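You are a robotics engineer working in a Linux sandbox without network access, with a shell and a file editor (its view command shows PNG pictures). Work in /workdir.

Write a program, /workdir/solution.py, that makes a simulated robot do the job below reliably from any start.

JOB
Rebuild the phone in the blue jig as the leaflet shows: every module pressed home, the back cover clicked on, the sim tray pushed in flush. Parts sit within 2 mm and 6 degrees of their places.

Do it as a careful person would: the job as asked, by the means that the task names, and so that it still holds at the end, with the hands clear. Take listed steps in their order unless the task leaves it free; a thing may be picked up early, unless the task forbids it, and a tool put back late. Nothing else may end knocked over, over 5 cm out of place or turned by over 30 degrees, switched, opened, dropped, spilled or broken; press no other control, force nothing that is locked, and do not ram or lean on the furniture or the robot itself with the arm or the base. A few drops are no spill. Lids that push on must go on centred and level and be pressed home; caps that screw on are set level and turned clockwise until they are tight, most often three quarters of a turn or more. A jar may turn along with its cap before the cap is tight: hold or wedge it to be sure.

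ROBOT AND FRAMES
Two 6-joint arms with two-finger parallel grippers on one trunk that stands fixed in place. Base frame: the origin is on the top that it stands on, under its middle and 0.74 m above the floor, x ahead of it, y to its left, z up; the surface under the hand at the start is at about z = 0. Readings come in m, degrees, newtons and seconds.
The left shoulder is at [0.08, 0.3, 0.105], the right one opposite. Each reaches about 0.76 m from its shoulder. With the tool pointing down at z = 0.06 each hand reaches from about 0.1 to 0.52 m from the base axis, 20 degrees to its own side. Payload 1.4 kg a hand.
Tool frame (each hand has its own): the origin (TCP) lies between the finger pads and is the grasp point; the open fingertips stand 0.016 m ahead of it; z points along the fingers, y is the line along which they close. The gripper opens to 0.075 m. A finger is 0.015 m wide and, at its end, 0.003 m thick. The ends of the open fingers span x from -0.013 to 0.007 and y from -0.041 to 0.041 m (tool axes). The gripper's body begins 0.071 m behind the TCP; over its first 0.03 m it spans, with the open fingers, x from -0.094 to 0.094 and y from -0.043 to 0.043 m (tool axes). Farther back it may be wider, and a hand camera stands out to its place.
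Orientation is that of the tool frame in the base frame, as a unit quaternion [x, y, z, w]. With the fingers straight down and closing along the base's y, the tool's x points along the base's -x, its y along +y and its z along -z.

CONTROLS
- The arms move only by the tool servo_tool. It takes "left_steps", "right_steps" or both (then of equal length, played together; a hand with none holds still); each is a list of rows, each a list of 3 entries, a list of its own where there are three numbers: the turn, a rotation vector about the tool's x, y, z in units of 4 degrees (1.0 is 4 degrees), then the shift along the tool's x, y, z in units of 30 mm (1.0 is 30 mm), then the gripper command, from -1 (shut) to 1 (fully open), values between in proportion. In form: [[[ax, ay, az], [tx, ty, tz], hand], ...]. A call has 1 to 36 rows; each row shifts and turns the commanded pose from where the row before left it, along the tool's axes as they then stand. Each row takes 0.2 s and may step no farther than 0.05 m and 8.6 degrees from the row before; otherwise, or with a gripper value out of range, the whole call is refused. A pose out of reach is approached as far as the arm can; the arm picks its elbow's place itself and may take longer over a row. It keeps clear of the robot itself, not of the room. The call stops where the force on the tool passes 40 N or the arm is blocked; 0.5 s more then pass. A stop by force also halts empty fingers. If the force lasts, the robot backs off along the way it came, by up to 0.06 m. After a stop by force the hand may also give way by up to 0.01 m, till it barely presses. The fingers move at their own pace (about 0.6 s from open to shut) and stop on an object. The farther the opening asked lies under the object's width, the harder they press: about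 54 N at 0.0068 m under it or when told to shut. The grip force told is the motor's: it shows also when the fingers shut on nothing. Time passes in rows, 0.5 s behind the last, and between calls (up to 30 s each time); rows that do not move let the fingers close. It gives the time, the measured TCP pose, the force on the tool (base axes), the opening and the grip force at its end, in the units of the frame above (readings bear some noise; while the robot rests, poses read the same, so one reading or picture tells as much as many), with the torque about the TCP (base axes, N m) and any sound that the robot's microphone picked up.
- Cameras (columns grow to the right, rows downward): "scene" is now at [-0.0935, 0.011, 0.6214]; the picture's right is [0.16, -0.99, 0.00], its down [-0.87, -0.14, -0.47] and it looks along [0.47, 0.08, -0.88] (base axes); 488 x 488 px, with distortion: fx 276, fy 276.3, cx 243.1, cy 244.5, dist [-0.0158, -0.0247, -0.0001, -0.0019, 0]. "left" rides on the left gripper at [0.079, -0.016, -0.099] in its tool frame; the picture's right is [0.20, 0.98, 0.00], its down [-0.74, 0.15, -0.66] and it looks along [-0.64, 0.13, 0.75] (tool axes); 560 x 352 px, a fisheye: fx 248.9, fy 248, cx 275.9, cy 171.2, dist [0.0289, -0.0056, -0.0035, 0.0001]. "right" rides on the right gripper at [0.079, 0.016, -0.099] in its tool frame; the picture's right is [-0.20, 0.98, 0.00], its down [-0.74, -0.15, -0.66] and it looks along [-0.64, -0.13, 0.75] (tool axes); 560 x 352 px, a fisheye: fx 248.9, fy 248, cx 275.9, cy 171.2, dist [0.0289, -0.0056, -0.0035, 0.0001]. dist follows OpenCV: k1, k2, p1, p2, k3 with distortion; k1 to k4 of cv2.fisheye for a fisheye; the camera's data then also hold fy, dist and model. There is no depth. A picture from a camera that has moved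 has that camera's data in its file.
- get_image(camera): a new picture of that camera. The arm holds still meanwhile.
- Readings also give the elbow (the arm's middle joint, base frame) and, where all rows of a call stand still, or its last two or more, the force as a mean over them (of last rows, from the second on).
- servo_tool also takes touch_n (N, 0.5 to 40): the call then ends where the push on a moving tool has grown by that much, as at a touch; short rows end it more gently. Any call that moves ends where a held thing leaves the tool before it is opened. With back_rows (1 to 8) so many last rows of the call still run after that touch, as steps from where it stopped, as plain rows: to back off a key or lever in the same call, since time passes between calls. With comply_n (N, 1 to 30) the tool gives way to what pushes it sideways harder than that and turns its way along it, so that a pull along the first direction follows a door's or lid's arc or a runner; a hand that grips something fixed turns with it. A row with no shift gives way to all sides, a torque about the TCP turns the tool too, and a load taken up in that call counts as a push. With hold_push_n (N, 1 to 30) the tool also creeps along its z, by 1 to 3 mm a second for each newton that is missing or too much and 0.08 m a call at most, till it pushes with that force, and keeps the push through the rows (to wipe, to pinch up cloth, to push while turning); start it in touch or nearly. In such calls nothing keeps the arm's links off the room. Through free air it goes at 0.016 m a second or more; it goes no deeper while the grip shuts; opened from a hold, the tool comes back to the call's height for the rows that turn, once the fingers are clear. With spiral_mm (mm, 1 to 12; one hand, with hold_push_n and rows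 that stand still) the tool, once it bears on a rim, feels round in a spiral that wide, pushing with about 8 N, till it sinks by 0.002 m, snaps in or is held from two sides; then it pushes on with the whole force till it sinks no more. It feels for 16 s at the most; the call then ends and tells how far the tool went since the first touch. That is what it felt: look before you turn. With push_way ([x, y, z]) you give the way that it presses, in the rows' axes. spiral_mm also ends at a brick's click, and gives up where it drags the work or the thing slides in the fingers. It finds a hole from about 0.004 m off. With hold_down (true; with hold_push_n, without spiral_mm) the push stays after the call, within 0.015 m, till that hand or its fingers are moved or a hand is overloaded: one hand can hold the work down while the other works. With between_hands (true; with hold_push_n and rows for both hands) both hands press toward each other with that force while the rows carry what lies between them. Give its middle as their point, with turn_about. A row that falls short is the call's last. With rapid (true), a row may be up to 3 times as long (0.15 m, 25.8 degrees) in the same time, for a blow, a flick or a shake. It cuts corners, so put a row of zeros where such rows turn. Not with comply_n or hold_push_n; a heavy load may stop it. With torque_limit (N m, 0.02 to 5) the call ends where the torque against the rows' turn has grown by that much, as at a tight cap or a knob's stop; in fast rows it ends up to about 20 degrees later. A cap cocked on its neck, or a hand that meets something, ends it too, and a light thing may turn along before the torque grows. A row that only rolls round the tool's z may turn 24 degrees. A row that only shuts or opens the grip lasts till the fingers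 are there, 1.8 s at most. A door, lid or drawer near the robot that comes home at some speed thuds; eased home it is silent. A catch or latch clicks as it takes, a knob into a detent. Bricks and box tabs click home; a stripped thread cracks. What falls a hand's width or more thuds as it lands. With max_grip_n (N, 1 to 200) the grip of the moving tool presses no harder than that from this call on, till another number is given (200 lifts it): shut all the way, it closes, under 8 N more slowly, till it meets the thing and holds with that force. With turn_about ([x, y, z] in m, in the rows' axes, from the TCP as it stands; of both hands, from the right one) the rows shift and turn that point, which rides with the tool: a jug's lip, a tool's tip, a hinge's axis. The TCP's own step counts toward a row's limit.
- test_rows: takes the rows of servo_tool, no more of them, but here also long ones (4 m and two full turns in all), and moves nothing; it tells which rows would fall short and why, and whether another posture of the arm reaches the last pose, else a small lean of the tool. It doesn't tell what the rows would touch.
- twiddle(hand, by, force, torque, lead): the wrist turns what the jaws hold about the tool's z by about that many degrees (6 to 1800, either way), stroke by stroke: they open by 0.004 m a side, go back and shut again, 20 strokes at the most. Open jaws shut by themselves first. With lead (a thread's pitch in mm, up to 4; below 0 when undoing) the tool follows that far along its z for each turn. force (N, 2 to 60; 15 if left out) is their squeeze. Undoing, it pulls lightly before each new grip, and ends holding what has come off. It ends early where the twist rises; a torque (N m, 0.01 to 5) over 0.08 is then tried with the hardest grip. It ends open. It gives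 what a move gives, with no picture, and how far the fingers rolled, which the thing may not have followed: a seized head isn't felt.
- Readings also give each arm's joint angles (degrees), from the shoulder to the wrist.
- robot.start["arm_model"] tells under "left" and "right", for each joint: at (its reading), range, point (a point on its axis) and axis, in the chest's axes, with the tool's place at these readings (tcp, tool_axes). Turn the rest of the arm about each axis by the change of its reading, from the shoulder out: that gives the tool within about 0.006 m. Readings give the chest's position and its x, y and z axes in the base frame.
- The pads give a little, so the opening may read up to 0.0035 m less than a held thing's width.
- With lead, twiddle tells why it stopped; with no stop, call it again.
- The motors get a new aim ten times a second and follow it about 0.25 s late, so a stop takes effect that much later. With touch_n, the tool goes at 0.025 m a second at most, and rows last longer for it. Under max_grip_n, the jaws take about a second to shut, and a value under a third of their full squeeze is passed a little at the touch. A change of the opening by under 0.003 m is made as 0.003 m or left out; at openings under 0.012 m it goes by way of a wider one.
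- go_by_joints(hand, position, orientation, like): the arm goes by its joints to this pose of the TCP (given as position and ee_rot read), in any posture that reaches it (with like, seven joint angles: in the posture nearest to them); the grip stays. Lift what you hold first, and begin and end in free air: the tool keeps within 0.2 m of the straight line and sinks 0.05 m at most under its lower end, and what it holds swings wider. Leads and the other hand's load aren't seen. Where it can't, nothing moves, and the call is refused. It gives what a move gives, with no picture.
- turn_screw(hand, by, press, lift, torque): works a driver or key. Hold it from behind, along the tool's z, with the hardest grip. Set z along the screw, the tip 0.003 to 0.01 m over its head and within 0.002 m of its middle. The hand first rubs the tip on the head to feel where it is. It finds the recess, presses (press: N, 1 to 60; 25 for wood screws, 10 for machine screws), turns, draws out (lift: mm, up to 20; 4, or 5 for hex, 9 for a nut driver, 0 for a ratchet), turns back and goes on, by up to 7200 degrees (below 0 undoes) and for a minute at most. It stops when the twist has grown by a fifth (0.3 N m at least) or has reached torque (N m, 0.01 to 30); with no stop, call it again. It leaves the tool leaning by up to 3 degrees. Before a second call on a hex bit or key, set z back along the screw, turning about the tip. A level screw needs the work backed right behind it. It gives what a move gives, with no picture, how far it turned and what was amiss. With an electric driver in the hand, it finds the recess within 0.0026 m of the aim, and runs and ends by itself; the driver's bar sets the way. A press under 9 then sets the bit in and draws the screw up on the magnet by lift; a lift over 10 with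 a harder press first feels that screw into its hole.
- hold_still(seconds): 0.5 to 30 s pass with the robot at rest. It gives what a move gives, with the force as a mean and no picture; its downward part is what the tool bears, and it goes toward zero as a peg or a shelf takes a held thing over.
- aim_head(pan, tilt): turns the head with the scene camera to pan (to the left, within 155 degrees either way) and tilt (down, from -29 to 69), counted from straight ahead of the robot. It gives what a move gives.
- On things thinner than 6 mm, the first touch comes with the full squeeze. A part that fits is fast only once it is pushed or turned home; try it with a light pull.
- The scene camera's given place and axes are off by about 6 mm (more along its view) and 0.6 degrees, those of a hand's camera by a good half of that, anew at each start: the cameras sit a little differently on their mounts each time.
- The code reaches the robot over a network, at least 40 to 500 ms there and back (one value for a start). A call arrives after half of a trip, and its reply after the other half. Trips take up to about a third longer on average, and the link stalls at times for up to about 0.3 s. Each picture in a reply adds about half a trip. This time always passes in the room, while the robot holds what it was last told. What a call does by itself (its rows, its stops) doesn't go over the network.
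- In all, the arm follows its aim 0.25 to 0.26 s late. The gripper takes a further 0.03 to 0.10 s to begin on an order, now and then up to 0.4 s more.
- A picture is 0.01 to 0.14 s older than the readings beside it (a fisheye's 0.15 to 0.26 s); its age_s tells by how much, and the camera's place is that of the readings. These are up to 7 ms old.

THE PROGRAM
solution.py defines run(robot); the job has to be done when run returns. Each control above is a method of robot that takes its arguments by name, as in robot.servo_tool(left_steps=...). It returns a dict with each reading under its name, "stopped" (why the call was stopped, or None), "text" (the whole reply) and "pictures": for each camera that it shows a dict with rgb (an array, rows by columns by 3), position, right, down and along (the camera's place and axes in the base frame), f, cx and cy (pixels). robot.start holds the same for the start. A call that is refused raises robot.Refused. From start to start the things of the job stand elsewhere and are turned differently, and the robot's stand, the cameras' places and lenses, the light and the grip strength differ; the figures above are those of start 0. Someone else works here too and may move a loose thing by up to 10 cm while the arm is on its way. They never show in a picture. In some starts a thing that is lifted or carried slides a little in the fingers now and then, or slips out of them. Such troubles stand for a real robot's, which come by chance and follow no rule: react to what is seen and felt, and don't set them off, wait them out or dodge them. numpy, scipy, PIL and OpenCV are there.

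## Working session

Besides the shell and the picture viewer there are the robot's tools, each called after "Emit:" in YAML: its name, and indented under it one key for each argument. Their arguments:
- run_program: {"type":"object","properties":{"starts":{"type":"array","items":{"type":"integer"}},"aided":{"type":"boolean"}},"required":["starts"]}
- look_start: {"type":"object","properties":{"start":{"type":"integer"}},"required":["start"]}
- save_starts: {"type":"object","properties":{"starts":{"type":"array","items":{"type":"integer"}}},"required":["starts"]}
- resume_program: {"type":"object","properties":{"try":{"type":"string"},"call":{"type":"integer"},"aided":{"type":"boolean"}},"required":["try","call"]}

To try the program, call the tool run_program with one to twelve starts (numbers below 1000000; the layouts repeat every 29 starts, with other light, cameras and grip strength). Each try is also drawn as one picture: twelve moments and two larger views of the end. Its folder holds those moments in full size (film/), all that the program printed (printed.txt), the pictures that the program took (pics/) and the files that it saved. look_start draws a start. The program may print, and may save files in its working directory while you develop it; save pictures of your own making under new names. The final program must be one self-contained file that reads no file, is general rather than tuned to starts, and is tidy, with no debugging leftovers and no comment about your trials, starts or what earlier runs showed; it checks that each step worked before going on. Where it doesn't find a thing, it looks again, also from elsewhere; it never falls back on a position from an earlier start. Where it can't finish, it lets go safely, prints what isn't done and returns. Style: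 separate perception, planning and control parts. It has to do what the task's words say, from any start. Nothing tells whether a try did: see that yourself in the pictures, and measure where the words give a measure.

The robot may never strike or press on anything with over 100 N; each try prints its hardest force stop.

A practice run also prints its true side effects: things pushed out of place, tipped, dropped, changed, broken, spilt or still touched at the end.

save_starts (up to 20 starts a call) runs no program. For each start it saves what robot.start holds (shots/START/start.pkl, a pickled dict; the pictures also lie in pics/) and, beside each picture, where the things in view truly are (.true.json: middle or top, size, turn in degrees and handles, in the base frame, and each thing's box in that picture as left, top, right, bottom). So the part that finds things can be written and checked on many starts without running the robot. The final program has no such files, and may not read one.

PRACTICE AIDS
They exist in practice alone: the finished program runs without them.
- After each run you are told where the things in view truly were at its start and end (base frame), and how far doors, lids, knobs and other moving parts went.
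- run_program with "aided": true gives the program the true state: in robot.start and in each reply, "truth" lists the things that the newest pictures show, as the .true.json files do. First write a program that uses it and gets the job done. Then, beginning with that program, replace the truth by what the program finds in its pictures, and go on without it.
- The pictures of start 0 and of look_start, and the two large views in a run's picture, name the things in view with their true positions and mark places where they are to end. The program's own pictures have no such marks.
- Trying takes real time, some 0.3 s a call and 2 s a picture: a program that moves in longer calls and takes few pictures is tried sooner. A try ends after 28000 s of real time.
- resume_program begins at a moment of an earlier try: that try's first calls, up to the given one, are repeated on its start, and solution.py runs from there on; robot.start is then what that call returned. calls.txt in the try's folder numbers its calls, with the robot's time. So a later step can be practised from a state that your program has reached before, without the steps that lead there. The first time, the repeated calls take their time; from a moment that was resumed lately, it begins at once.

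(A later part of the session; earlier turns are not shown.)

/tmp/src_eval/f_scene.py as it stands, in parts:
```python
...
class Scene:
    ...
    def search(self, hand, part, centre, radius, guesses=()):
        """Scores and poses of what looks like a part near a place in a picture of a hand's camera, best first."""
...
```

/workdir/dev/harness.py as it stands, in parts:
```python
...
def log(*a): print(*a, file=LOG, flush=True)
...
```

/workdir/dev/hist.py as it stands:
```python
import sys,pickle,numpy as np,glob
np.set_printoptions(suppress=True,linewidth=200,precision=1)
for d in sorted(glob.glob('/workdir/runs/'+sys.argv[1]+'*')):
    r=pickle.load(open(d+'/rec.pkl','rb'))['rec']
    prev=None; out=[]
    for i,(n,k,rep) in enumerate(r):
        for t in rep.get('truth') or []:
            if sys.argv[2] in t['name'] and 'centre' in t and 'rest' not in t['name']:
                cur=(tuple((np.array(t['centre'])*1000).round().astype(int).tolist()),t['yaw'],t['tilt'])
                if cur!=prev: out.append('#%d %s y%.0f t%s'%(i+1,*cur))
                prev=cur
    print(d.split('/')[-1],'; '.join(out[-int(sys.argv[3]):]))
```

```bash
cd /workdir && cat > dev/t84.py <<'EOF'
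import glob,re,sys,numpy as np
np.set_printoptions(suppress=True,precision=2,linewidth=200)
rows={}
num=r'(-?[\d.]+)'
for d in sorted(sum([glob.glob('runs/%s*'%p) for p in sys.argv[1:]],[])):
    L=open(d+'/log.txt').read().split('\n'); part=None; last=None; side=None; frame=None
    for l in L:
        m=re.match(r'RESULT .*\)\) \(\(array\(\[(.*?)\]\)',l) or re.match(r'RESULT .*\)\) \(\(\[(.*?)\]\)',l)
        if m: frame=np.array([float(x) for x in m[1].replace(',',' ').split()]); break
    if frame is None:
        r=[l for l in L if l.startswith('RESULT')][0]; frame=np.array([float(x) for x in re.findall(r'\[(.*?)\]',r)[2].replace(',',' ').split()])
    for l in L:
        m=re.match(r'== @\d+ pick (.*?) (left|right) yaw (-?\d+)',l)
        if m: side=(m[2],int(m[3]))
        m=re.match(r'== @\d+ lay_in (.*?) wall',l)
        if m: part=m[1].strip()
        m=re.match(r'L\d+ jig .* tip \[(.*?)\] .* rel \[(.*?)\] TRUE \[(.*?)\]',l)
        if m: last=[np.array([float(x) for x in g.split()]) for g in m.groups()]
        if l.startswith('release') and last is not None:
            rel=np.array([float(x) for x in re.search(r'\[(.*?)\]',l)[1].split()])
            rows.setdefault((part,side),[]).append(np.r_[last[2][:2]-frame[:2],last[1][:3],rel,last[0][:2]])
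for k,v in sorted(rows.items()):
    v=np.array(v)
    if len(v)>2: print(k,len(v),'true',v.mean(0)[:2],v.std(0)[:2],'rel',v.mean(0)[2:5],'miss',v.mean(0)[5:7],'true-miss',(v[:,:2]-v[:,5:7]).mean(0),(v[:,:2]-v[:,5:7]).std(0))
EOF
python dev/t84.py 039 045 046; grep -n "def follow_slide" -A22 src/f_scene.py
```

```text
('back cover', ('left', -90)) 28 true [-0.04  0.  ] [0.19 0.6 ] rel [-0.18 -0.24  7.14] miss [ 0.03 -0.05] true-miss [-0.07  0.05] [0.28 0.58]
('back cover', ('right', 90)) 8 true [-0.25  0.75] [0.43 0.43] rel [-0.36 -0.03  7.69] miss [0.01 0.12] true-miss [-0.26  0.63] [0.29 0.35]
('battery', ('left', -90)) 7 true [ -6.   -12.57] [0.   0.73] rel [-0.31 -0.2   5.74] miss [-0.2   0.01] true-miss [ -5.8  -12.58] [0.12 0.6 ]
('battery', ('right', 90)) 28 true [ -5.86 -12.5 ] [0.35 0.5 ] rel [-0.2   0.05  5.69] miss [0.01 0.  ] true-miss [ -5.87 -12.51] [0.34 0.46]
('earpiece', ('left', 0)) 38 true [-16.47  54.63] [0.68 0.48] rel [0.3  0.05 5.43] miss [ 0.03 -0.01] true-miss [-16.5   54.64] [0.63 0.37]
('large camera', ('left', 0)) 36 true [18.47 54.86] [0.55 0.35] rel [ 0.6  -0.02  7.81] miss [ 0.02 -0.01] true-miss [18.45 54.87] [0.51 0.34]
('link strip', ('left', -90)) 5 true [ 22.  -17.6] [0.   0.49] rel [-0.1   0.24  7.96] miss [-0.01 -0.01] true-miss [ 22.01 -17.59] [0.26 0.63]
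('link strip', ('right', 90)) 31 true [ 21.81 -17.97] [0.4  0.31] rel [0.04 0.27 7.01] miss [ 0.02 -0.01] true-miss [ 21.79 -17.96] [0.34 0.28]
('loudspeaker', ('right', 0)) 36 true [-13.86 -43.44] [0.63 0.5 ] rel [-0.42 -0.01  5.08] miss [-0.05  0.04] true-miss [-13.81 -43.48] [0.57 0.4 ]
('main board', ('left', 0)) 34 true [ 0.18 29.12] [0.38 0.32] rel [0.39 0.16 4.24] miss [0.01 0.06] true-miss [ 0.17 29.06] [0.34 0.31]
('port board', ('right', 0)) 35 true [  0.57 -56.91] [0.49 0.28] rel [-0.26 -0.07  9.34] miss [-0.03  0.01] true-miss [  0.6  -56.93] [0.43 0.22]
('radio shield', ('left', 0)) 35 true [15.31 37.2 ] [0.52 0.4 ] rel [ 0.39 -0.    3.37] miss [-0.04  0.02] true-miss [15.36 37.18] [0.58 0.39]
('shield plate', ('left', 0)) 35 true [-9.51 29.  ] [0.55 0.24] rel [ 0.29 -0.07  3.68] miss [-0.09 -0.04] true-miss [-9.42 29.04] [0.55 0.24]
('small camera', ('left', 0)) 36 true [ 1.64 54.75] [0.54 0.43] rel [ 0.24 -0.04  5.75] miss [ 0.03 -0.07] true-miss [ 1.61 54.82] [0.51 0.36]
('vibration motor', ('right', 0)) 35 true [  5.94 -43.54] [0.63 0.5 ] rel [ 0.2  -0.09  5.15] miss [ 0.04 -0.04] true-miss [  5.9 -43.5] [0.55 0.41]
165:    def follow_slide(self, part, seen, eye):
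166-        """Take in a held part's measured pose if it has clearly slid. Only the shift across the line of sight shows."""
167-        where = self.parts[part]
168-        ray = (where.pose[:3, 3] - eye) * (1, 0, 1)
169-        log("drift", (seen - where.pose)[:3, 3], turn_of(seen @ inverse(where.pose)))
170-        seen = pose(ray * (ray @ (where.pose - seen)[:3, 3]) / (ray @ ray)) @ seen
171-        if not alike(part, seen, where.pose, 1.6, 8):
172-            log("ADOPT", (seen - where.pose)[:3, 3])
173-            where.pose = seen
174-
175-    def overview(self, turn=0):
176-        """A picture from the scene camera, with the head turned so far from where it began."""
177-        if turn != self.head_turn:
178-            pan, tilt = self.robot.start["head pan, tilt"]
179-            self.robot.aim_head(pan=pan + turn, tilt=tilt)
180-            self.head_turn = turn
181-        return self.robot.get_image(camera="scene")["pictures"]["scene"]
182-
183-    def bare_table(self, picture):
184-        """Which cells of the work area show nothing but the table in a picture of the scene camera."""
185-        seen, inside, _ = top_view(self.lens, np.float32(picture["rgb"]), camera_pose(picture), WORK_AREA, 0, CELL)
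186-        hue = np.log(soften(seen, 0.8) + 20)
187-        hue -= hue.mean(-1, keepdims=True)
```

```bash
cd /workdir && cat > dev/t85.py <<'EOF'
import glob,re,sys,numpy as np, collections
rows=collections.defaultdict(lambda:collections.defaultdict(lambda:[0,0]))
for d in sorted(sum([glob.glob('runs/%s*'%p) for p in sys.argv[1:]],[])):
    try: L=open(d+'/log.txt').read().split('\n')
    except: continue
    r=[l for l in L if l.startswith('RESULT')]
    if not r: continue
    try: frame=np.array([float(x) for x in re.findall(r'\[(.*?)\]',r[0])[2].replace(',',' ').split()])
    except: continue
    part=None; cur=None
    for l in L:
        m=re.match(r'== @\d+ lay_in (.*?) wall',l)
        if m: part=m[1].strip(); cur=None
        m=re.match(r'L\d+ jig .* TRUE \[(.*?)\]',l)
        if m: last=np.array([float(x) for x in m[1].split()])
        if l.startswith('release'):
            cur=tuple((last[:2]-frame[:2]).astype(int).tolist()); rows[part][cur][0]+=1
        m=re.match(r'HOME (.*?) (\d) \[(.*?)\] .*?\), (-?[\d.]+), (\d+),',l)
        if m and cur and m[1]==part:
            if int(m[5])>2: rows[part][cur][1]+=1
            cur=None
for p,v in rows.items(): print(p,' '.join('%s:%d/%d'%(k,b,a) for k,(a,b) in sorted(v.items())).replace(', ',','))
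EOF
python dev/t85.py 02 03 04
```

```text
port board (0,-57):0/26 (0,-56):0/4 (1,-57):0/38 (1,-56):1/5 (2,-57):0/1
main board (-1,29):0/2 (0,28):0/2 (0,29):0/52 (0,30):0/5 (1,29):0/12 (1,30):0/1
radio shield (14,35):0/1 (14,37):0/1 (15,37):0/51 (15,38):0/4 (16,37):0/9 (16,38):0/7
shield plate (-11,29):0/1 (-10,28):0/1 (-10,29):0/29 (-10,30):0/3 (-9,28):0/1 (-9,29):0/33 (-9,30):0/3
earpiece (-20,54):0/1 (-18,54):1/3 (-18,55):0/1 (-17,54):0/12 (-17,55):0/15 (-16,54):0/15 (-16,55):1/29 (-15,54):1/1
small camera (0,54):0/1 (1,54):0/10 (1,55):0/18 (2,54):0/14 (2,55):0/25 (3,54):0/1 (3,55):0/2
large camera (17,55):0/2 (18,54):0/17 (18,55):0/25 (19,54):0/3 (19,55):0/23 (20,54):0/1 (20,55):0/1
vibration motor (4,-44):1/1 (5,-44):3/5 (5,-43):1/3 (6,-44):0/31 (6,-43):0/26 (7,-44):0/12 (7,-43):0/4
loudspeaker (-15,-44):0/1 (-15,-43):0/6 (-14,-44):0/23 (-14,-43):0/29 (-13,-44):0/13 (-13,-43):0/3 (-12,-43):0/1
battery (-6,-14):0/1 (-6,-13):0/32 (-6,-12):0/32 (-5,-13):0/5 (-5,-12):0/4
link strip (21,-18):0/10 (21,-16):0/1 (22,-19):0/7 (22,-18):0/42 (22,-17):0/7 (23,-18):0/3
back cover (-1,0):0/2 (-1,1):0/4 (0,-1):0/10 (0,0):0/50 (0,1):0/9 (0,2):0/2 (1,0):0/1
```

```bash
cd /workdir && awk 'NR>=171 && NR<=330' runs/046_start243/log.txt | grep -E "^==|search|confirm|NOTE|TURN|TROUBLE|held" | sed -e 's/ wall .*//' -e 's/array//g' -e 's/np.float64//g' -e 's/  */ /g' | cut -c1-210 | head -60; python dev/hist.py 046_start243 "radio shield" 400 | cut -c1-700
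```

```text
TROUBLE radio shield the left hand did not get through: stopped in row 3 (left hand): the held thing left the tool; the commanded pose is now the measured one
== @97 recover radio shield
NOTE radio shield radio shield [405. 232. 1.] 0 tilt 0 TRUE (([401., 228., 16.]), -6.0, 12, ([13., 19.]))
== @99 survey
== @102 find radio shield 
search [((1.44), ([532., 189., 6.]), -91, 90), ((1.27), ([403., 228., 18.]), -4, 2), ((0.59), ([403., 225., 12.]), 176, 90)]
== @105 confirm radio shield 
confirm [((1.04), ([528., 190., 6.]), -90, 90), ((0.79), ([530., 182., 2.]), 0, 180), ((0.75), ([530., 202., 2.]), 0, 180)]
confirm [((1.16), ([529., 168., 6.]), -93, 90), ((1.04), ([528., 190., 6.]), -90, 90), ((0.81), ([529., 181., 2.]), 0, 180), ((0.81), ([528., 203., 1.]), 0, 180), ((0.81), ([530., 181., 2.]), 0, 180)]
confirm [((1.14), ([529., 168., 6.]), -93, 90), ((1.02), ([528., 190., 6.]), -90, 90), ((0.86), ([526., 209., 1.]), 0, 180), ((0.85), ([526., 195., 2.]), 0, 180), ((0.84), ([527., 181., 2.]), 0, 180)]
== @114 confirm radio shield 
confirm [((1.57), ([402., 229., 16.]), -5, 15), ((1.48), ([402., 229., 16.]), -5, 15), ((1.12), ([402., 229., 18.]), 0, 180), ((0.7), ([401., 228., 22.]), -1, 90)]
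confirm [((0.78), ([402., 229., 16.]), -5, 15), ((0.74), ([402., 229., 16.]), -5, 15), ((0.56), ([402., 229., 18.]), 0, 180), ((0.54), ([401., 228., 20.]), -157, 160), ((0.35), ([401., 228., 22.]), -1, 90)]
confirm [((1.08), ([401., 228., 18.]), -7, 1), ((1.07), ([401., 228., 18.]), -6, 3), ((0.98), ([402., 229., 16.]), -5, 15), ((0.83), ([401., 228., 17.]), 94, 178), ((0.83), ([401., 228., 18.]), -70, 179)]
search [((1.6), ([402., 229., 16.]), -4, 13), ((1.34), ([402., 229., 17.]), 0, 180), ((0.95), ([400., 229., 24.]), -94, 90), ((0.66), ([402., 229., 22.]), 5, 90)]
search [((1.54), ([401., 228., 18.]), -7, 4), ((1.26), ([402., 228., 17.]), -20, 171), ((1.21), ([401., 228., 19.]), 52, 167), ((1.02), ([402., 228., 21.]), -24, 154), ((0.69), ([402., 227., 23.]), 74, 34)]
search [((1.46), ([402., 228., 16.]), -5, 12), ((1.07), ([402., 229., 18.]), -29, 168), ((0.94), ([401., 228., 22.]), -15, 90), ((0.91), ([403., 229., 24.]), -98, 90), ((0.86), ([532., 181., 6.]), -99, 90)]
NOTE radio shield radio shield [529. 168. 6.] -93 tilt 90 TRUE (([401., 228., 16.]), -6.0, 12, ([13., 19.]))
== @132 fetch radio shield
== @132 turn_over radio shield 
TROUBLE radio shield no hand can take the radio shield where it lies
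== @132 recover radio shield
== @132 survey
== @134 find radio shield 
search [((1.45), ([402., 228., 16.]), -7, 13), ((1.19), ([404., 228., 18.]), -37, 167), ((0.92), ([408., 227., 25.]), -157, 97), ((0.87), ([409., 227., 24.]), -32, 109)]
== @137 confirm radio shield 
confirm [((1.59), ([402., 228., 16.]), -5, 14), ((1.53), ([402., 228., 16.]), -4, 14), ((1.06), ([402., 229., 18.]), -13, 160), ((0.45), ([400., 227., 24.]), -91, 85)]
NOTE radio shield board rest [402. 228. 16.] -5 tilt 14 TRUE (([401., 228., 16.]), -6.0, 12, ([13., 19.]))
== @140 fetch radio shield
== @140 choose radio shield 
== @141 pick radio shield left yaw 0 pitch 0 cost 0.2
held off [-1.77 0. -0.49 0. -1.29 0. ]
== @150 lay_in radio shield
== @164 press radio shield left yaw 0 pitch 0 cost 0.2 
== @164 bear_on radio shield left yaw 0 pitch 0 cost 0.2 
 #172 servo left rows 3 t=319.5 F=[1.8, -0.3, 15.1] op=0.0 gf=38.4 NOTE ['heard: snap']
== @174 fit_in shield plate
== @174 fetch shield plate
== @174 choose shield plate 
== @175 pick shield plate left yaw 0 pitch 0 cost 0.0
046_start243 #1 (402, 230, 15) y-96 t0; #97 (401, 228, 16) y-96 t12; #149 (401, 228, 16) y-96 t13; #150 (401, 228, 28) y-96 t13; #151 (401, 228, 51) y-96 t13; #152 (333, 157, 45) y-90 t1; #154 (332, 159, 36) y-90 t1; #155 (333, 158, 36) y-90 t1; #158 (334, 158, 35) y-90 t1; #159 (333, 157, 33) y-90 t1; #160 (334, 157, 33) y-90 t1; #162 (334, 157, 32) y-90 t0; #170 (333, 157, 32) y-90 t0; #172 (333, 157, 31) y-90 t0; #800 (333, 157, 31) y-90 t1; #801 (333, 157, 31) y-90 t0
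```

```bash
cd /workdir && cat src/g_plan.py
```

```text
# ----------------------------------------------------------------------------
# Planning: which hand takes a part, and how.
# ----------------------------------------------------------------------------

class Trouble(Exception):
    """A step did not work."""


TRAVEL_HEIGHT = 52.0
SEARCH_HEIGHT = 80.0
LEAST_ROOM = 3.0
LEAST_OVERLAP = 1.4
HOVER = 1.2
LETTING_GO = 4.0
GENTLE_FALL, GREATEST_FALL = 22.0, 45.0
ROUGH_PITCHES = (-35, -25, -12, 0, 12, 25, 35)
PROUD = 1.2  # how high a part that snaps in rests until it is pressed
PARKING = {"left": hand_pose((245, 330, 145), 0, 15), "right": hand_pose((245, -330, 145), 0, 15)}


@dataclass(eq=False)
class Grasp:
    """A hand, which of a part's grips it uses, its tip's pose in the part's frame, the part's width
    between the fingers, how much higher they could hold it, their opening as they come down,
    and whether they have to go down until they touch what the part lies on."""
    side: str
    kind: int
    pose: np.ndarray
    width: float
    spare: float
    cost: float
    opening: float = WIDEST
    touching: bool = False

    def likeness(self, other):
        """What it costs to try this after another one has failed."""
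        return 4 * (self.kind == other.kind) + 6 * (np.linalg.norm(turn_of(inverse(self.pose) @ other.pose)) < 8)


def leaning_pose(point, yaw, pitch):
    """Tip pose whose lower corner is at the point's height."""
    return raised(hand_pose(point, yaw, pitch), 0.4 * TIP_LENGTH * abs(np.sin(np.radians(pitch))))


def on_its_corner(tip, point):
    """A tip pose, moved so that the fingertips' lowest spot is at a point."""
    corner = 0.4 * TIP_LENGTH * np.sign(tip[2, 0].round(1)) * tip[:3, 0]
    return pose(point + corner - tip[:3, 3]) @ tip


def overhang(tip, points):
    """How far below the fingertips the lowest of some points hangs, which are given in the tip's axes."""
    return -(points @ tip[2, :3]).min()


def headroom(relief, tip, narrowest, widest):
    """How far a tip pose must be raised for the fingers to clear the relief at these openings."""
    points = []
    for height in (0, 1, 2, 4, 7, 11, 16, 22, 30):
        along = np.arange(TIP_LENGTH / 2, -TIP_LENGTH / 2 - 0.9 * height - 0.1, -0.75)
        across = np.arange(narrowest / 2 + 0.3, widest / 2 + 3.5 + 0.19 * height, 0.5)
        points.append(np.stack(np.meshgrid(along, np.r_[across, -across], -height), -1).reshape(-1, 3))
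    points = carry(tip, np.vstack(points))
    return float((relief(points) - points[:, 2]).max())


def strain(scene, side, tips):
    """Cost of working at each set of tip poses, for the arm and for the gripper's nearness to tall things.
    It is infinite where a pose is out of reach, at its own height or at that of travel,
    or brings the wrist close to the table or to the other hand."""
    tips = np.array([[[tip, at_height(tip, max(TRAVEL_HEIGHT, tip[2, 3]))] for tip in row] for row in tips])
    chain, angles = scene.estimate.chains[side], scene.estimate.angles(side, tips)
    room, wrist = chain.room(angles).min((1, 2)), chain.wrist(angles)
    apart = np.linalg.norm(wrist[..., :2] - PARKING[side][:2, 3] * (1, -1), axis=-1)
    barred = (room < LEAST_ROOM) | ((wrist[..., 2] < 90) | (apart < 160)).any((1, 2))
    stretch = np.nan_to_num(np.clip(85 - angles[..., 2], 0, None)).max((1, 2))
    sideways = np.nan_to_num(np.clip(abs(angles[..., 4] - 90) - 45, 0, None)).max((1, 2))
    body = (GRIPPER_BODY @ np.swapaxes(tips[:, :, 0, :3, :3], -1, -2)) + tips[:, :, :1, :3, 3]
    crowding = (scene.skyline(body) - body[..., 2]).clip(0, 100).max((1, 2))
    return np.where(barred, np.inf, 0.15 * stretch + sideways + np.clip(8 - room, 0, None) + 0.3 * crowding)


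def with_hands(scene, ways, places):
    """Grasps of some ways to hold a part, by each hand that can hold it so at all of these places, best first."""
    found = []
    for side in PARKING if ways else ():
        costs = strain(scene, side, [[place @ way[1] for place in places] for way in ways])
        found += [Grasp(side, *way[:4], way[4] + cost) for way, cost in zip(ways, costs) if cost < np.inf]
    return sorted(found, key=lambda grasp: grasp.cost)


def grasps(scene, part, places):
    """The ways to hold a part at all of these places, best first."""
    ways = []
    for rank, grip in enumerate(part.grips):
        flank = carry(flat_pose(*grip.point, grip.yaws[0]), (0, grip.width / 2 - 0.4, 0))
        spare = part.height(flank) - grip.point[2] - LEAST_OVERLAP
        for yaw, pitch in product(grip.yaws, grip.pitches):
            cost = 10 * rank + 0.8 * abs(pitch - grip.pitches[0])
            ways.append((rank, leaning_pose(grip.point, yaw, pitch), grip.width, spare, cost))
    return with_hands(scene, ways, places)


def with_room(grasp, place, relief):
    """A grasp raised and narrowed until the fingers clear what is around the part; None if they cannot."""
    tip, options = place @ grasp.pose, []
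    for gap, handicap in ((8 + 0.1 * grasp.width, 0), (LETTING_GO, 0.5)):
        opening = min(grasp.width + gap, WIDEST)
        lift = headroom(relief, tip, grasp.width, opening)
        options.append((max(lift, 0) + handicap, lift, opening))
    _, lift, opening = min(options)
    if lift > grasp.spare:
        return None
    touching, upward = lift > grasp.spare - 2 * HOVER, tip[2, :3] * (1, 0, 1)
    shift = (lift if touching else max(lift + HOVER, 0)) * upward / (upward @ upward)
    return replace(grasp, pose=grasp.pose @ pose(shift), opening=opening, touching=touching)


def viewpoints(scene, centre, height):
    """Hands and tip poses from which to search around a place, the easiest and most different first."""
    found = []
    for yaw in range(-180, 180, 45):
        tips = [flat_pose(*centre[:2], 0, yaw) @ hand_pose((ahead, 0, height), 0, pitch)
                for ahead, pitch in ((20, -10), (20, 0), (-10, 0), (-50, 0), (-110, 0))]
        outlines = np.array([carry(tip, hand_outline(WIDEST)) for tip in tips])
        clear = (outlines[..., 2] > scene.skyline(outlines)).all(1)
        options = [(cost + 4 * rank if clear[rank] else np.inf, side, rank) for side in PARKING
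                   for rank, cost in enumerate(strain(scene, side, [[tip] for tip in tips]))]
        cost, side, rank = min(options)
        if cost < np.inf:
            found.append((cost + 10 * (yaw % 90 > 0), side, tips[rank]))
    return [entry[1:] for entry in sorted(found, key=lambda entry: entry[0])]


def stopovers(scene, part, here, seat):
    """Free places on the table to set a part down and take it anew, best first."""
    outline = np.array([(x, y, 0) for x in np.linspace(-0.5, 0.5, 5) for y in np.linspace(-0.5, 0.5, 9)]) * part.size
    shifts = sorted(np.mgrid[-300:301:15, -300:301:15].reshape(2, -1).T, key=np.linalg.norm)
    found = []
    for turn in (45, -45, 75, -75, 110, -110, 0):
        places = [flat_pose(*(here[:2, 3] + shift), 0, yaw_of(here) + turn) for shift in shifts]
        room = scene.clearance(part, np.array([carry(place, outline) for place in places])).min(1)
        for place in [place for place, free in zip(places, room) if free > 20][:60:6]:
            legs = [grasps(scene, part, ends) for ends in ((here, place), (place, seat))]
            if all(legs):
                distance = np.linalg.norm(place[:2, 3] - here[:2, 3])
                found.append((legs[0][0].cost + legs[1][0].cost + 0.05 * distance, place))
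    return [place for _, place in sorted(found, key=lambda entry: entry[0])]


def body_clears(scene, part, tips):
    """For each tip pose, whether the gripper's body stays over the table and over all that stands on it."""
    points = np.array([carry(tip, GRIPPER_BODY) for tip in tips])
    return (points[..., 2] > scene.ceiling(part, points) + 4).all(-1)


def rough_grasps(scene, part, place):
    """The ways to hold a part however it lies: by two sides of its main block, in the middle or near an end."""
    size, slopes, ways = np.r_[part.size[:2], part.solids[0].cage[-1, 2]], abs(place[2, :3]), []
    for axis in [axis for axis in (0, 1) if slopes[axis] < 0.72 and size[axis] < WIDEST - 8] or [2]:
        along, upright = sorted({0, 1, 2} - {axis}, key=lambda other: slopes[other])
        end = max(size[along] / 2 - 6, 0) * (axis < 2)
        for shift, across, pitch in product({-end, 0, end}, (place[:3, axis], -place[:3, axis]), ROUGH_PITCHES):
            yaw, roll = np.degrees([np.arctan2(-across[0], across[1]), np.arcsin(across[2])])
            middle = flat_pose(*carry(place, size * (0, 0, 0.5) + shift * np.eye(3)[along]), yaw)
            tip = middle @ pose(turn=(roll, 0, 0)) @ on_its_corner(hand_pose((0, 0, 0), 0, pitch), np.array([0, 0, -5]))
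            spare = 5 + max(size[upright] / 2 - LEAST_OVERLAP, 0)
            cost = 0.1 * abs(pitch) + 0.15 * max(pitch, 0) + 0.3 * abs(roll) + 2 * (shift != 0)
            if body_clears(scene, part, [tip])[0]:
                ways.append((len(part.grips) + axis, inverse(place) @ tip, size[axis], spare, cost))
    relief = scene.relief(part)
    return list(filter(None, (with_room(grasp, place, relief) for grasp in with_hands(scene, ways, [place]))))


def leanings(part, grasp):
    """Costs and tip poses over the origin that turn a held part toward face up, as low as the table allows; best first.
    A thick part may be left on its side, but a thin one has to be turned past upright."""
    load, hand, found = carry(inverse(grasp.pose), part.skin), hand_outline(grasp.opening), []
    for pitch, roll in product(range(-80, 81, 5), (0, 35, -35)):
        tip = pose(turn=(roll, 0, 0)) @ hand_pose((0, 0, 0), 0, pitch)
        height = max(overhang(tip, load), overhang(tip, GRIPPER_BODY) + 7, overhang(tip, hand) + 2)
        fall, tilt = height - overhang(tip, load), tilt_of(tip @ inverse(grasp.pose))
        lacking = tilt - 80 - np.degrees(np.arctan2(part.size[2], np.ptp(load @ tip[2, :3])))
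        if fall < GREATEST_FALL:
            cost = np.hypot(tilt, 15) + 6 * max(lacking, 0) + 0.3 * fall + max(fall - GENTLE_FALL, 0)
            found.append((cost, raised(tip, height)))
    return sorted(found, key=lambda entry: entry[0])


def turnovers(scene, part, tried, near):
    """Grasps of a part that lies awkwardly, each with a tip pose to let it go at a free place; best first."""
    spots = np.mgrid[180:WORK_AREA[1]:20, WORK_AREA[2]:WORK_AREA[3]:20].reshape(2, -1).T
    room = scene.clearance(part, spots) - part.size.max() / 2
    penalties = 0.03 * np.linalg.norm(spots - near[:2], axis=1) + 0.4 * (45 - room).clip(0)
    stands = [(penalties[index], flat_pose(*spots[index], 0, yaw))
              for index in penalties.argsort()[:60:3] if room[index] > 10 for yaw in range(-180, 180, 30)]
    plans = [(cost + grasp.cost + sum(map(grasp.likeness, tried)), grasp, tip)
             for grasp in rough_grasps(scene, part, scene.place_of(part)) for cost, tip in leanings(part, grasp)[:5:2]]
    for _, grasp, tip in sorted(plans, key=lambda plan: plan[0]) if stands else ():
        tips = [stand @ tip for _, stand in stands]
        costs = strain(scene, grasp.side, [[tip] for tip in tips]) + [penalty for penalty, _ in stands]
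        costs[~body_clears(scene, part, tips)] = np.inf
        yield from ((grasp, tips[index]) for index in costs.argsort()[:6:5] if costs[index] < np.inf)


def release_height(part, grasp, tip, relief):
    """How far over its seat to let a part go, so that neither it nor the opening fingers knock on the phone.
    The cover gets the most room, since what a knock shifts under it cannot be seen."""
    touching = max(DECK - part.seat[2], PROUD * part.snaps)
    room = 6.5 if part is BACK_COVER else 2 + part.size.max() / 70
    return max(headroom(relief, tip, grasp.width, grasp.width + LETTING_GO) + 2.3, touching + room)


def pressing_pose(tip, point, solids):
    """A tip pose, moved so that the shut fingers bear on the solids over a point."""
    return on_its_corner(tip, np.r_[point[:2], surface(solids, np.array([point[:2]], float))])


def pushing_poses(seat):
    """Tip poses at which the side of the shut fingers, held upright, has pushed the tray home."""
    end = seat @ pose((-SIM_TRAY.size[0] / 2, 0, -3.5), (0, -13, 0))
    return [end @ hand_pose((-2.7, 0, 0), yaw, pitch) @ pose((2.5, 0, 0))
            for pitch in (0, 10, -10, 20, -20) for yaw in ACROSS_X]


def overlooking_poses(seat):
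    """Tip poses from which the camera looks down on the tray's outer end."""
    end = carry(seat, (-SIM_TRAY.size[0] / 2, 0, 0))
    return [hand_pose((*end[:2], TRAVEL_HEIGHT), yaw_of(seat) + yaw, pitch)
            for pitch in (0, 15) for yaw in (0, 25, -25, 50, -50)]
```

```bash
cd /workdir && cat src/d_search.py
```

```text
def camera_pose(picture):
    """Where a picture says that its camera was."""
    result = np.eye(4)
    result[:3, :3] = Rotation.from_matrix(np.c_[picture["right"], picture["down"], picture["along"]]).as_matrix()
    result[:3, 3] = np.multiply(picture["position"], 1000)
    return result


def top_view(lens, image, camera, area, height, cell):
    """The picture laid onto a level plane: rows run along y, columns along x."""
    x, y = np.meshgrid(np.arange(area[0], area[1], cell), np.arange(area[2], area[3], cell))
    points = carry(inverse(camera), np.stack([x, y, np.full(x.shape, height)], -1))
    pixels = lens.project(points).astype(np.float32)
    inside = cv2.remap(lens.usable.astype(np.uint8), pixels, None, cv2.INTER_NEAREST) * (points[..., 2] > 0)
    return cv2.remap(image, pixels, None, cv2.INTER_LINEAR, borderMode=cv2.BORDER_REPLICATE), inside > 0, pixels


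def top_drawing(solids, cell):
    """A model seen from straight above, in the layout of `top_view`, and where it has features."""
    radius = max(np.linalg.norm(solid.points[:, :2], axis=1).max() for solid in solids)
    half, distance = int(radius / cell) + 6, 5000.0
    lens = Lens({"f": distance / cell, "fy": distance / cell, "cx": half, "cy": half, "dist": np.zeros(5),
                 "model": "plain", "rgb": np.empty((2 * half + 1, 2 * half + 1))})
    drawing = Drawing(lens, [Body(solids, pose((0, 0, distance), (180, 0, 0)))], (slice(0, 2 * half + 1),) * 2)
    return drawing.paint()[::-1], grow(drawing.share([0])[::-1] > 0, 3)


def propose_places(lens, image, camera, solids, area, height, cell, count):
    """Likeliest places (x, y, yaw) of a model lying level in an area, best first."""
    drawn, outline = top_drawing(solids, cell)
    half = len(drawn) // 2
    wider = np.add(area, np.multiply([-1, 1, -1, 1], half * cell))
    seen, inside, _ = top_view(lens, image, camera, wider, height, cell)
    seen, drawn = texture(seen, 1, 6.0) * inside[..., None], texture(drawn, 1, 6.0) * outline[..., None]
    energy, own = (seen ** 2).sum(-1), (drawn ** 2).sum()
    yaws = np.linspace(-180, 180, 4 * max(6, half // 2), endpoint=False)
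    scores = []
    for yaw in yaws:
        turn = cv2.getRotationMatrix2D((half, half), -yaw, 1)
        tile, shape = (cv2.warpAffine(layer, turn, outline.shape) for layer in (drawn, outline.astype(np.float32)))
        power = cv2.matchTemplate(energy, shape, cv2.TM_CCORR).clip(0)
        scores.append(cv2.matchTemplate(seen, tile, cv2.TM_CCORR) / np.sqrt(own * (power + 0.2 * own)))
    scores, places, near = np.array(scores), [], max(2, half // 4)
    for _ in range(count):
        turn, row, column = np.unravel_index(scores.argmax(), scores.shape)
        places.append((area[0] + column * cell, area[2] + row * cell, yaws[turn], scores.max()))
        similar = abs(wrap(yaws - yaws[turn])) < 50
        scores[similar, max(row - near, 0):row + near, max(column - near, 0):column + near] = -1
    return places


def tones(colours):
    """Brightness and two hues, on a logarithmic scale."""
    return np.log(np.float32(colours) + 15) @ np.float32([[1 / 3, 1, 0.5], [1 / 3, -1, 0.5], [1 / 3, 0, -1]])


class Backdrop:
    """A picture set against a drawing of all that is known to be there. It tells
    for each pixel how much likelier it is to show a face of some other colour."""

    OWN_SPREAD = np.float32([0.14, 0.035, 0.04])
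    OTHER_SPREAD = np.float32([0.2, 0.055, 0.07])
    SHADES = {True: (0.7, 1.0, 1.35), False: (0.3, 0.45, 0.7)}
    GLARES = (0, 25, 60, 130)
    CHANCE = 4.0

    def __init__(self, lens, image, bodies):
        whole = slice(0, lens.height), slice(0, lens.width)
        drawing = Drawing(lens, bodies, whole)
        self.lens, self.seen, self.known = lens, tones(image), {}
        self.visible = visible_area(lens, drawing, bodies, whole, 2)
        self.nearness = drawing.nearness[::lens.FINE, ::lens.FINE]
        patch = np.where(self.visible, drawing.patch[::lens.FINE, ::lens.FINE], -1)
        gain = np.median(image[patch == 0], 0) / COLOURS["table"]
        usual = colours = drawing.colours * gain
        light = np.ones(patch.shape + (1,), np.float32)
        for _ in range(2):
            found = np.array([np.median(np.vstack([(image / light)[patch == index], *[colour] * 9]), 0)
                              for index, colour in enumerate(usual)])
            level = (found.sum(1, keepdims=True) / usual.sum(1, keepdims=True)).clip(0.5, 1.6)
            colours = found.clip(0.82 * level * usual, 1.22 * level * usual)
            drawn = soften(drawing.paint(colours), 0.9)
            apart = self.seen - tones(drawn * light)
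            weight = self.visible * np.exp(-((apart / (0.5, 0.06, 0.06)) ** 2).sum(-1) / 2).astype(np.float32)
            light = light * np.exp(soften(weight * apart[..., 0], 20) / (soften(weight, 20) + 0.01))[..., None]
        self.light, expected = light * gain, tones(drawn * light)
        self.strange = np.float32((image + 20) * ((gain * COLOURS["table"] + 20) / (drawn + 20)) ** 0.7 - 20)
        likeness = []
        for shift in product((-2, 0, 2), repeat=2):
            apart = self.seen - np.roll(expected, shift, (0, 1))
            apart[..., 0] /= np.where(apart[..., 0] < 0, 2, 1)
            likeness.append(self._density(apart, self.OWN_SPREAD))
        self.likeness = np.log(np.max(likeness, 0) + self.CHANCE)

    @staticmethod
    def _density(apart, spread):
        return np.exp(-np.square(apart / spread).sum(-1) / 2) / spread.prod() / 15.7

    def odds(self, colour, upward):
        """For each pixel, the log odds that it shows a face of this colour that looks up, or sideways."""
        if (colour, upward) not in self.known:
            looks = [((np.multiply(COLOURS[colour], shade) + glare) * self.light).clip(0, 255)
                     for shade in self.SHADES[upward] for glare in self.GLARES]
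            density = np.mean([self._density(self.seen - tones(look), self.OTHER_SPREAD) for look in looks], 0)
            odds = np.log(density + self.CHANCE / 4) - self.likeness + 0.7
            self.known[colour, upward] = np.float32(self.visible * odds)
        return self.known[colour, upward]

    def salience(self, solids):
        return np.max([self.odds(solid.colour, upward) for solid in solids for upward in (True, False)], 0)

    def spots(self, camera, part, area, count):
        """Pixels around which there is a blot of a part's colours and about its size, best first."""
        radius = np.sqrt(part.size[0] * part.size[1]) / 2
        seen, inside, pixels = top_view(self.lens, self.salience(part.solids).clip(0), camera, area, 15, radius / 4)
        blots = soften(seen * inside, 2.5) - 0.8 * soften(seen * inside, 7)
        peaks = np.argwhere((blots == cv2.dilate(blots, np.ones((7, 7), np.uint8))) & (blots > 0.03))
        return [pixels[tuple(peak)] for peak in sorted(peaks, key=lambda peak: -blots[tuple(peak)])[:count]]

    def guesses(self, camera, part, spot):
        """For each way of lying, the pose near a pixel that suits the picture best, with a score."""
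        column, row = spot.round().astype(int).clip(3)
        ray = camera[:3, :3] @ self.lens.rays(spot)
        distance = 1 / max(self.nearness[row - 3:row + 4, column - 3:column + 4].max(), -ray[2] / camera[2, 3])
        extent = part.size.max() * self.lens.focal[0] / distance
        scale = max(1, int(extent / 22))
        lens, reach, maps = self.lens.reduced(scale), int(0.4 * extent / scale) + 2, {}
        found = []
        for lie in part.lies:
            period = part.symmetry if abs(lie[2, 2]) > 0.5 else 360
            middle = camera[:3, 3] + ray * (distance + (lie @ part.centre)[2, 3] / ray[2])
            options = []
            for yaw in np.arange(0, period, 15):
                place = flat_pose(*middle, yaw) @ at_height(lie @ part.centre, 0) @ inverse(part.centre)
                bodies = [Body(part.solids, inverse(camera) @ place)]
                window = window_of(lens, bodies, 1)
                if min(side.stop - side.start for side in window) < 3:
                    continue
                drawing, scores = Drawing(lens, bodies, window, inverse(camera)[:3, 2]), 0
                for face in {key[1:3] for key in drawing.keys[1:]}:
                    if face not in maps:
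                        odds = self.odds(*face)[:lens.height * scale, :lens.width * scale]
                        odds = cv2.resize(odds, (lens.width, lens.height), interpolation=cv2.INTER_AREA)
                        maps[face] = np.pad(odds, reach)
                    share = drawing.coarse(np.array([key[1:3] == face for key in drawing.keys])[drawing.patch])
                    area = maps[face][tuple(slice(side.start, side.stop + 2 * reach) for side in window)]
                    scores = scores + cv2.matchTemplate(area, share, cv2.TM_CCORR)
                _, score, _, shift = cv2.minMaxLoc(np.float32(scores))
                other = camera[:3, :3] @ self.lens.rays(spot + (np.array(shift) - reach) * scale)
                options.append((score * (scale * distance / self.lens.focal[0]) ** 2,
                                pose((middle[2] - camera[2, 3]) * (other / other[2] - ray / ray[2])) @ place))
            found += sorted(options, key=lambda option: -option[0])[:1]
        return found

    def spill(self, bodies):
        """How much of the last body's main colour is around it: little for a thing, much for a patch of one."""
        window = window_of(self.lens, bodies[-1:], 8)
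        inside = Drawing(self.lens, bodies, window).share([len(bodies) - 1]) > 0.2
        around = grow(inside, 5) & ~grow(inside, 2)
        return self.salience(bodies[-1].solids[:1])[window][around].clip(0).sum() / (around.sum() + 1)
```

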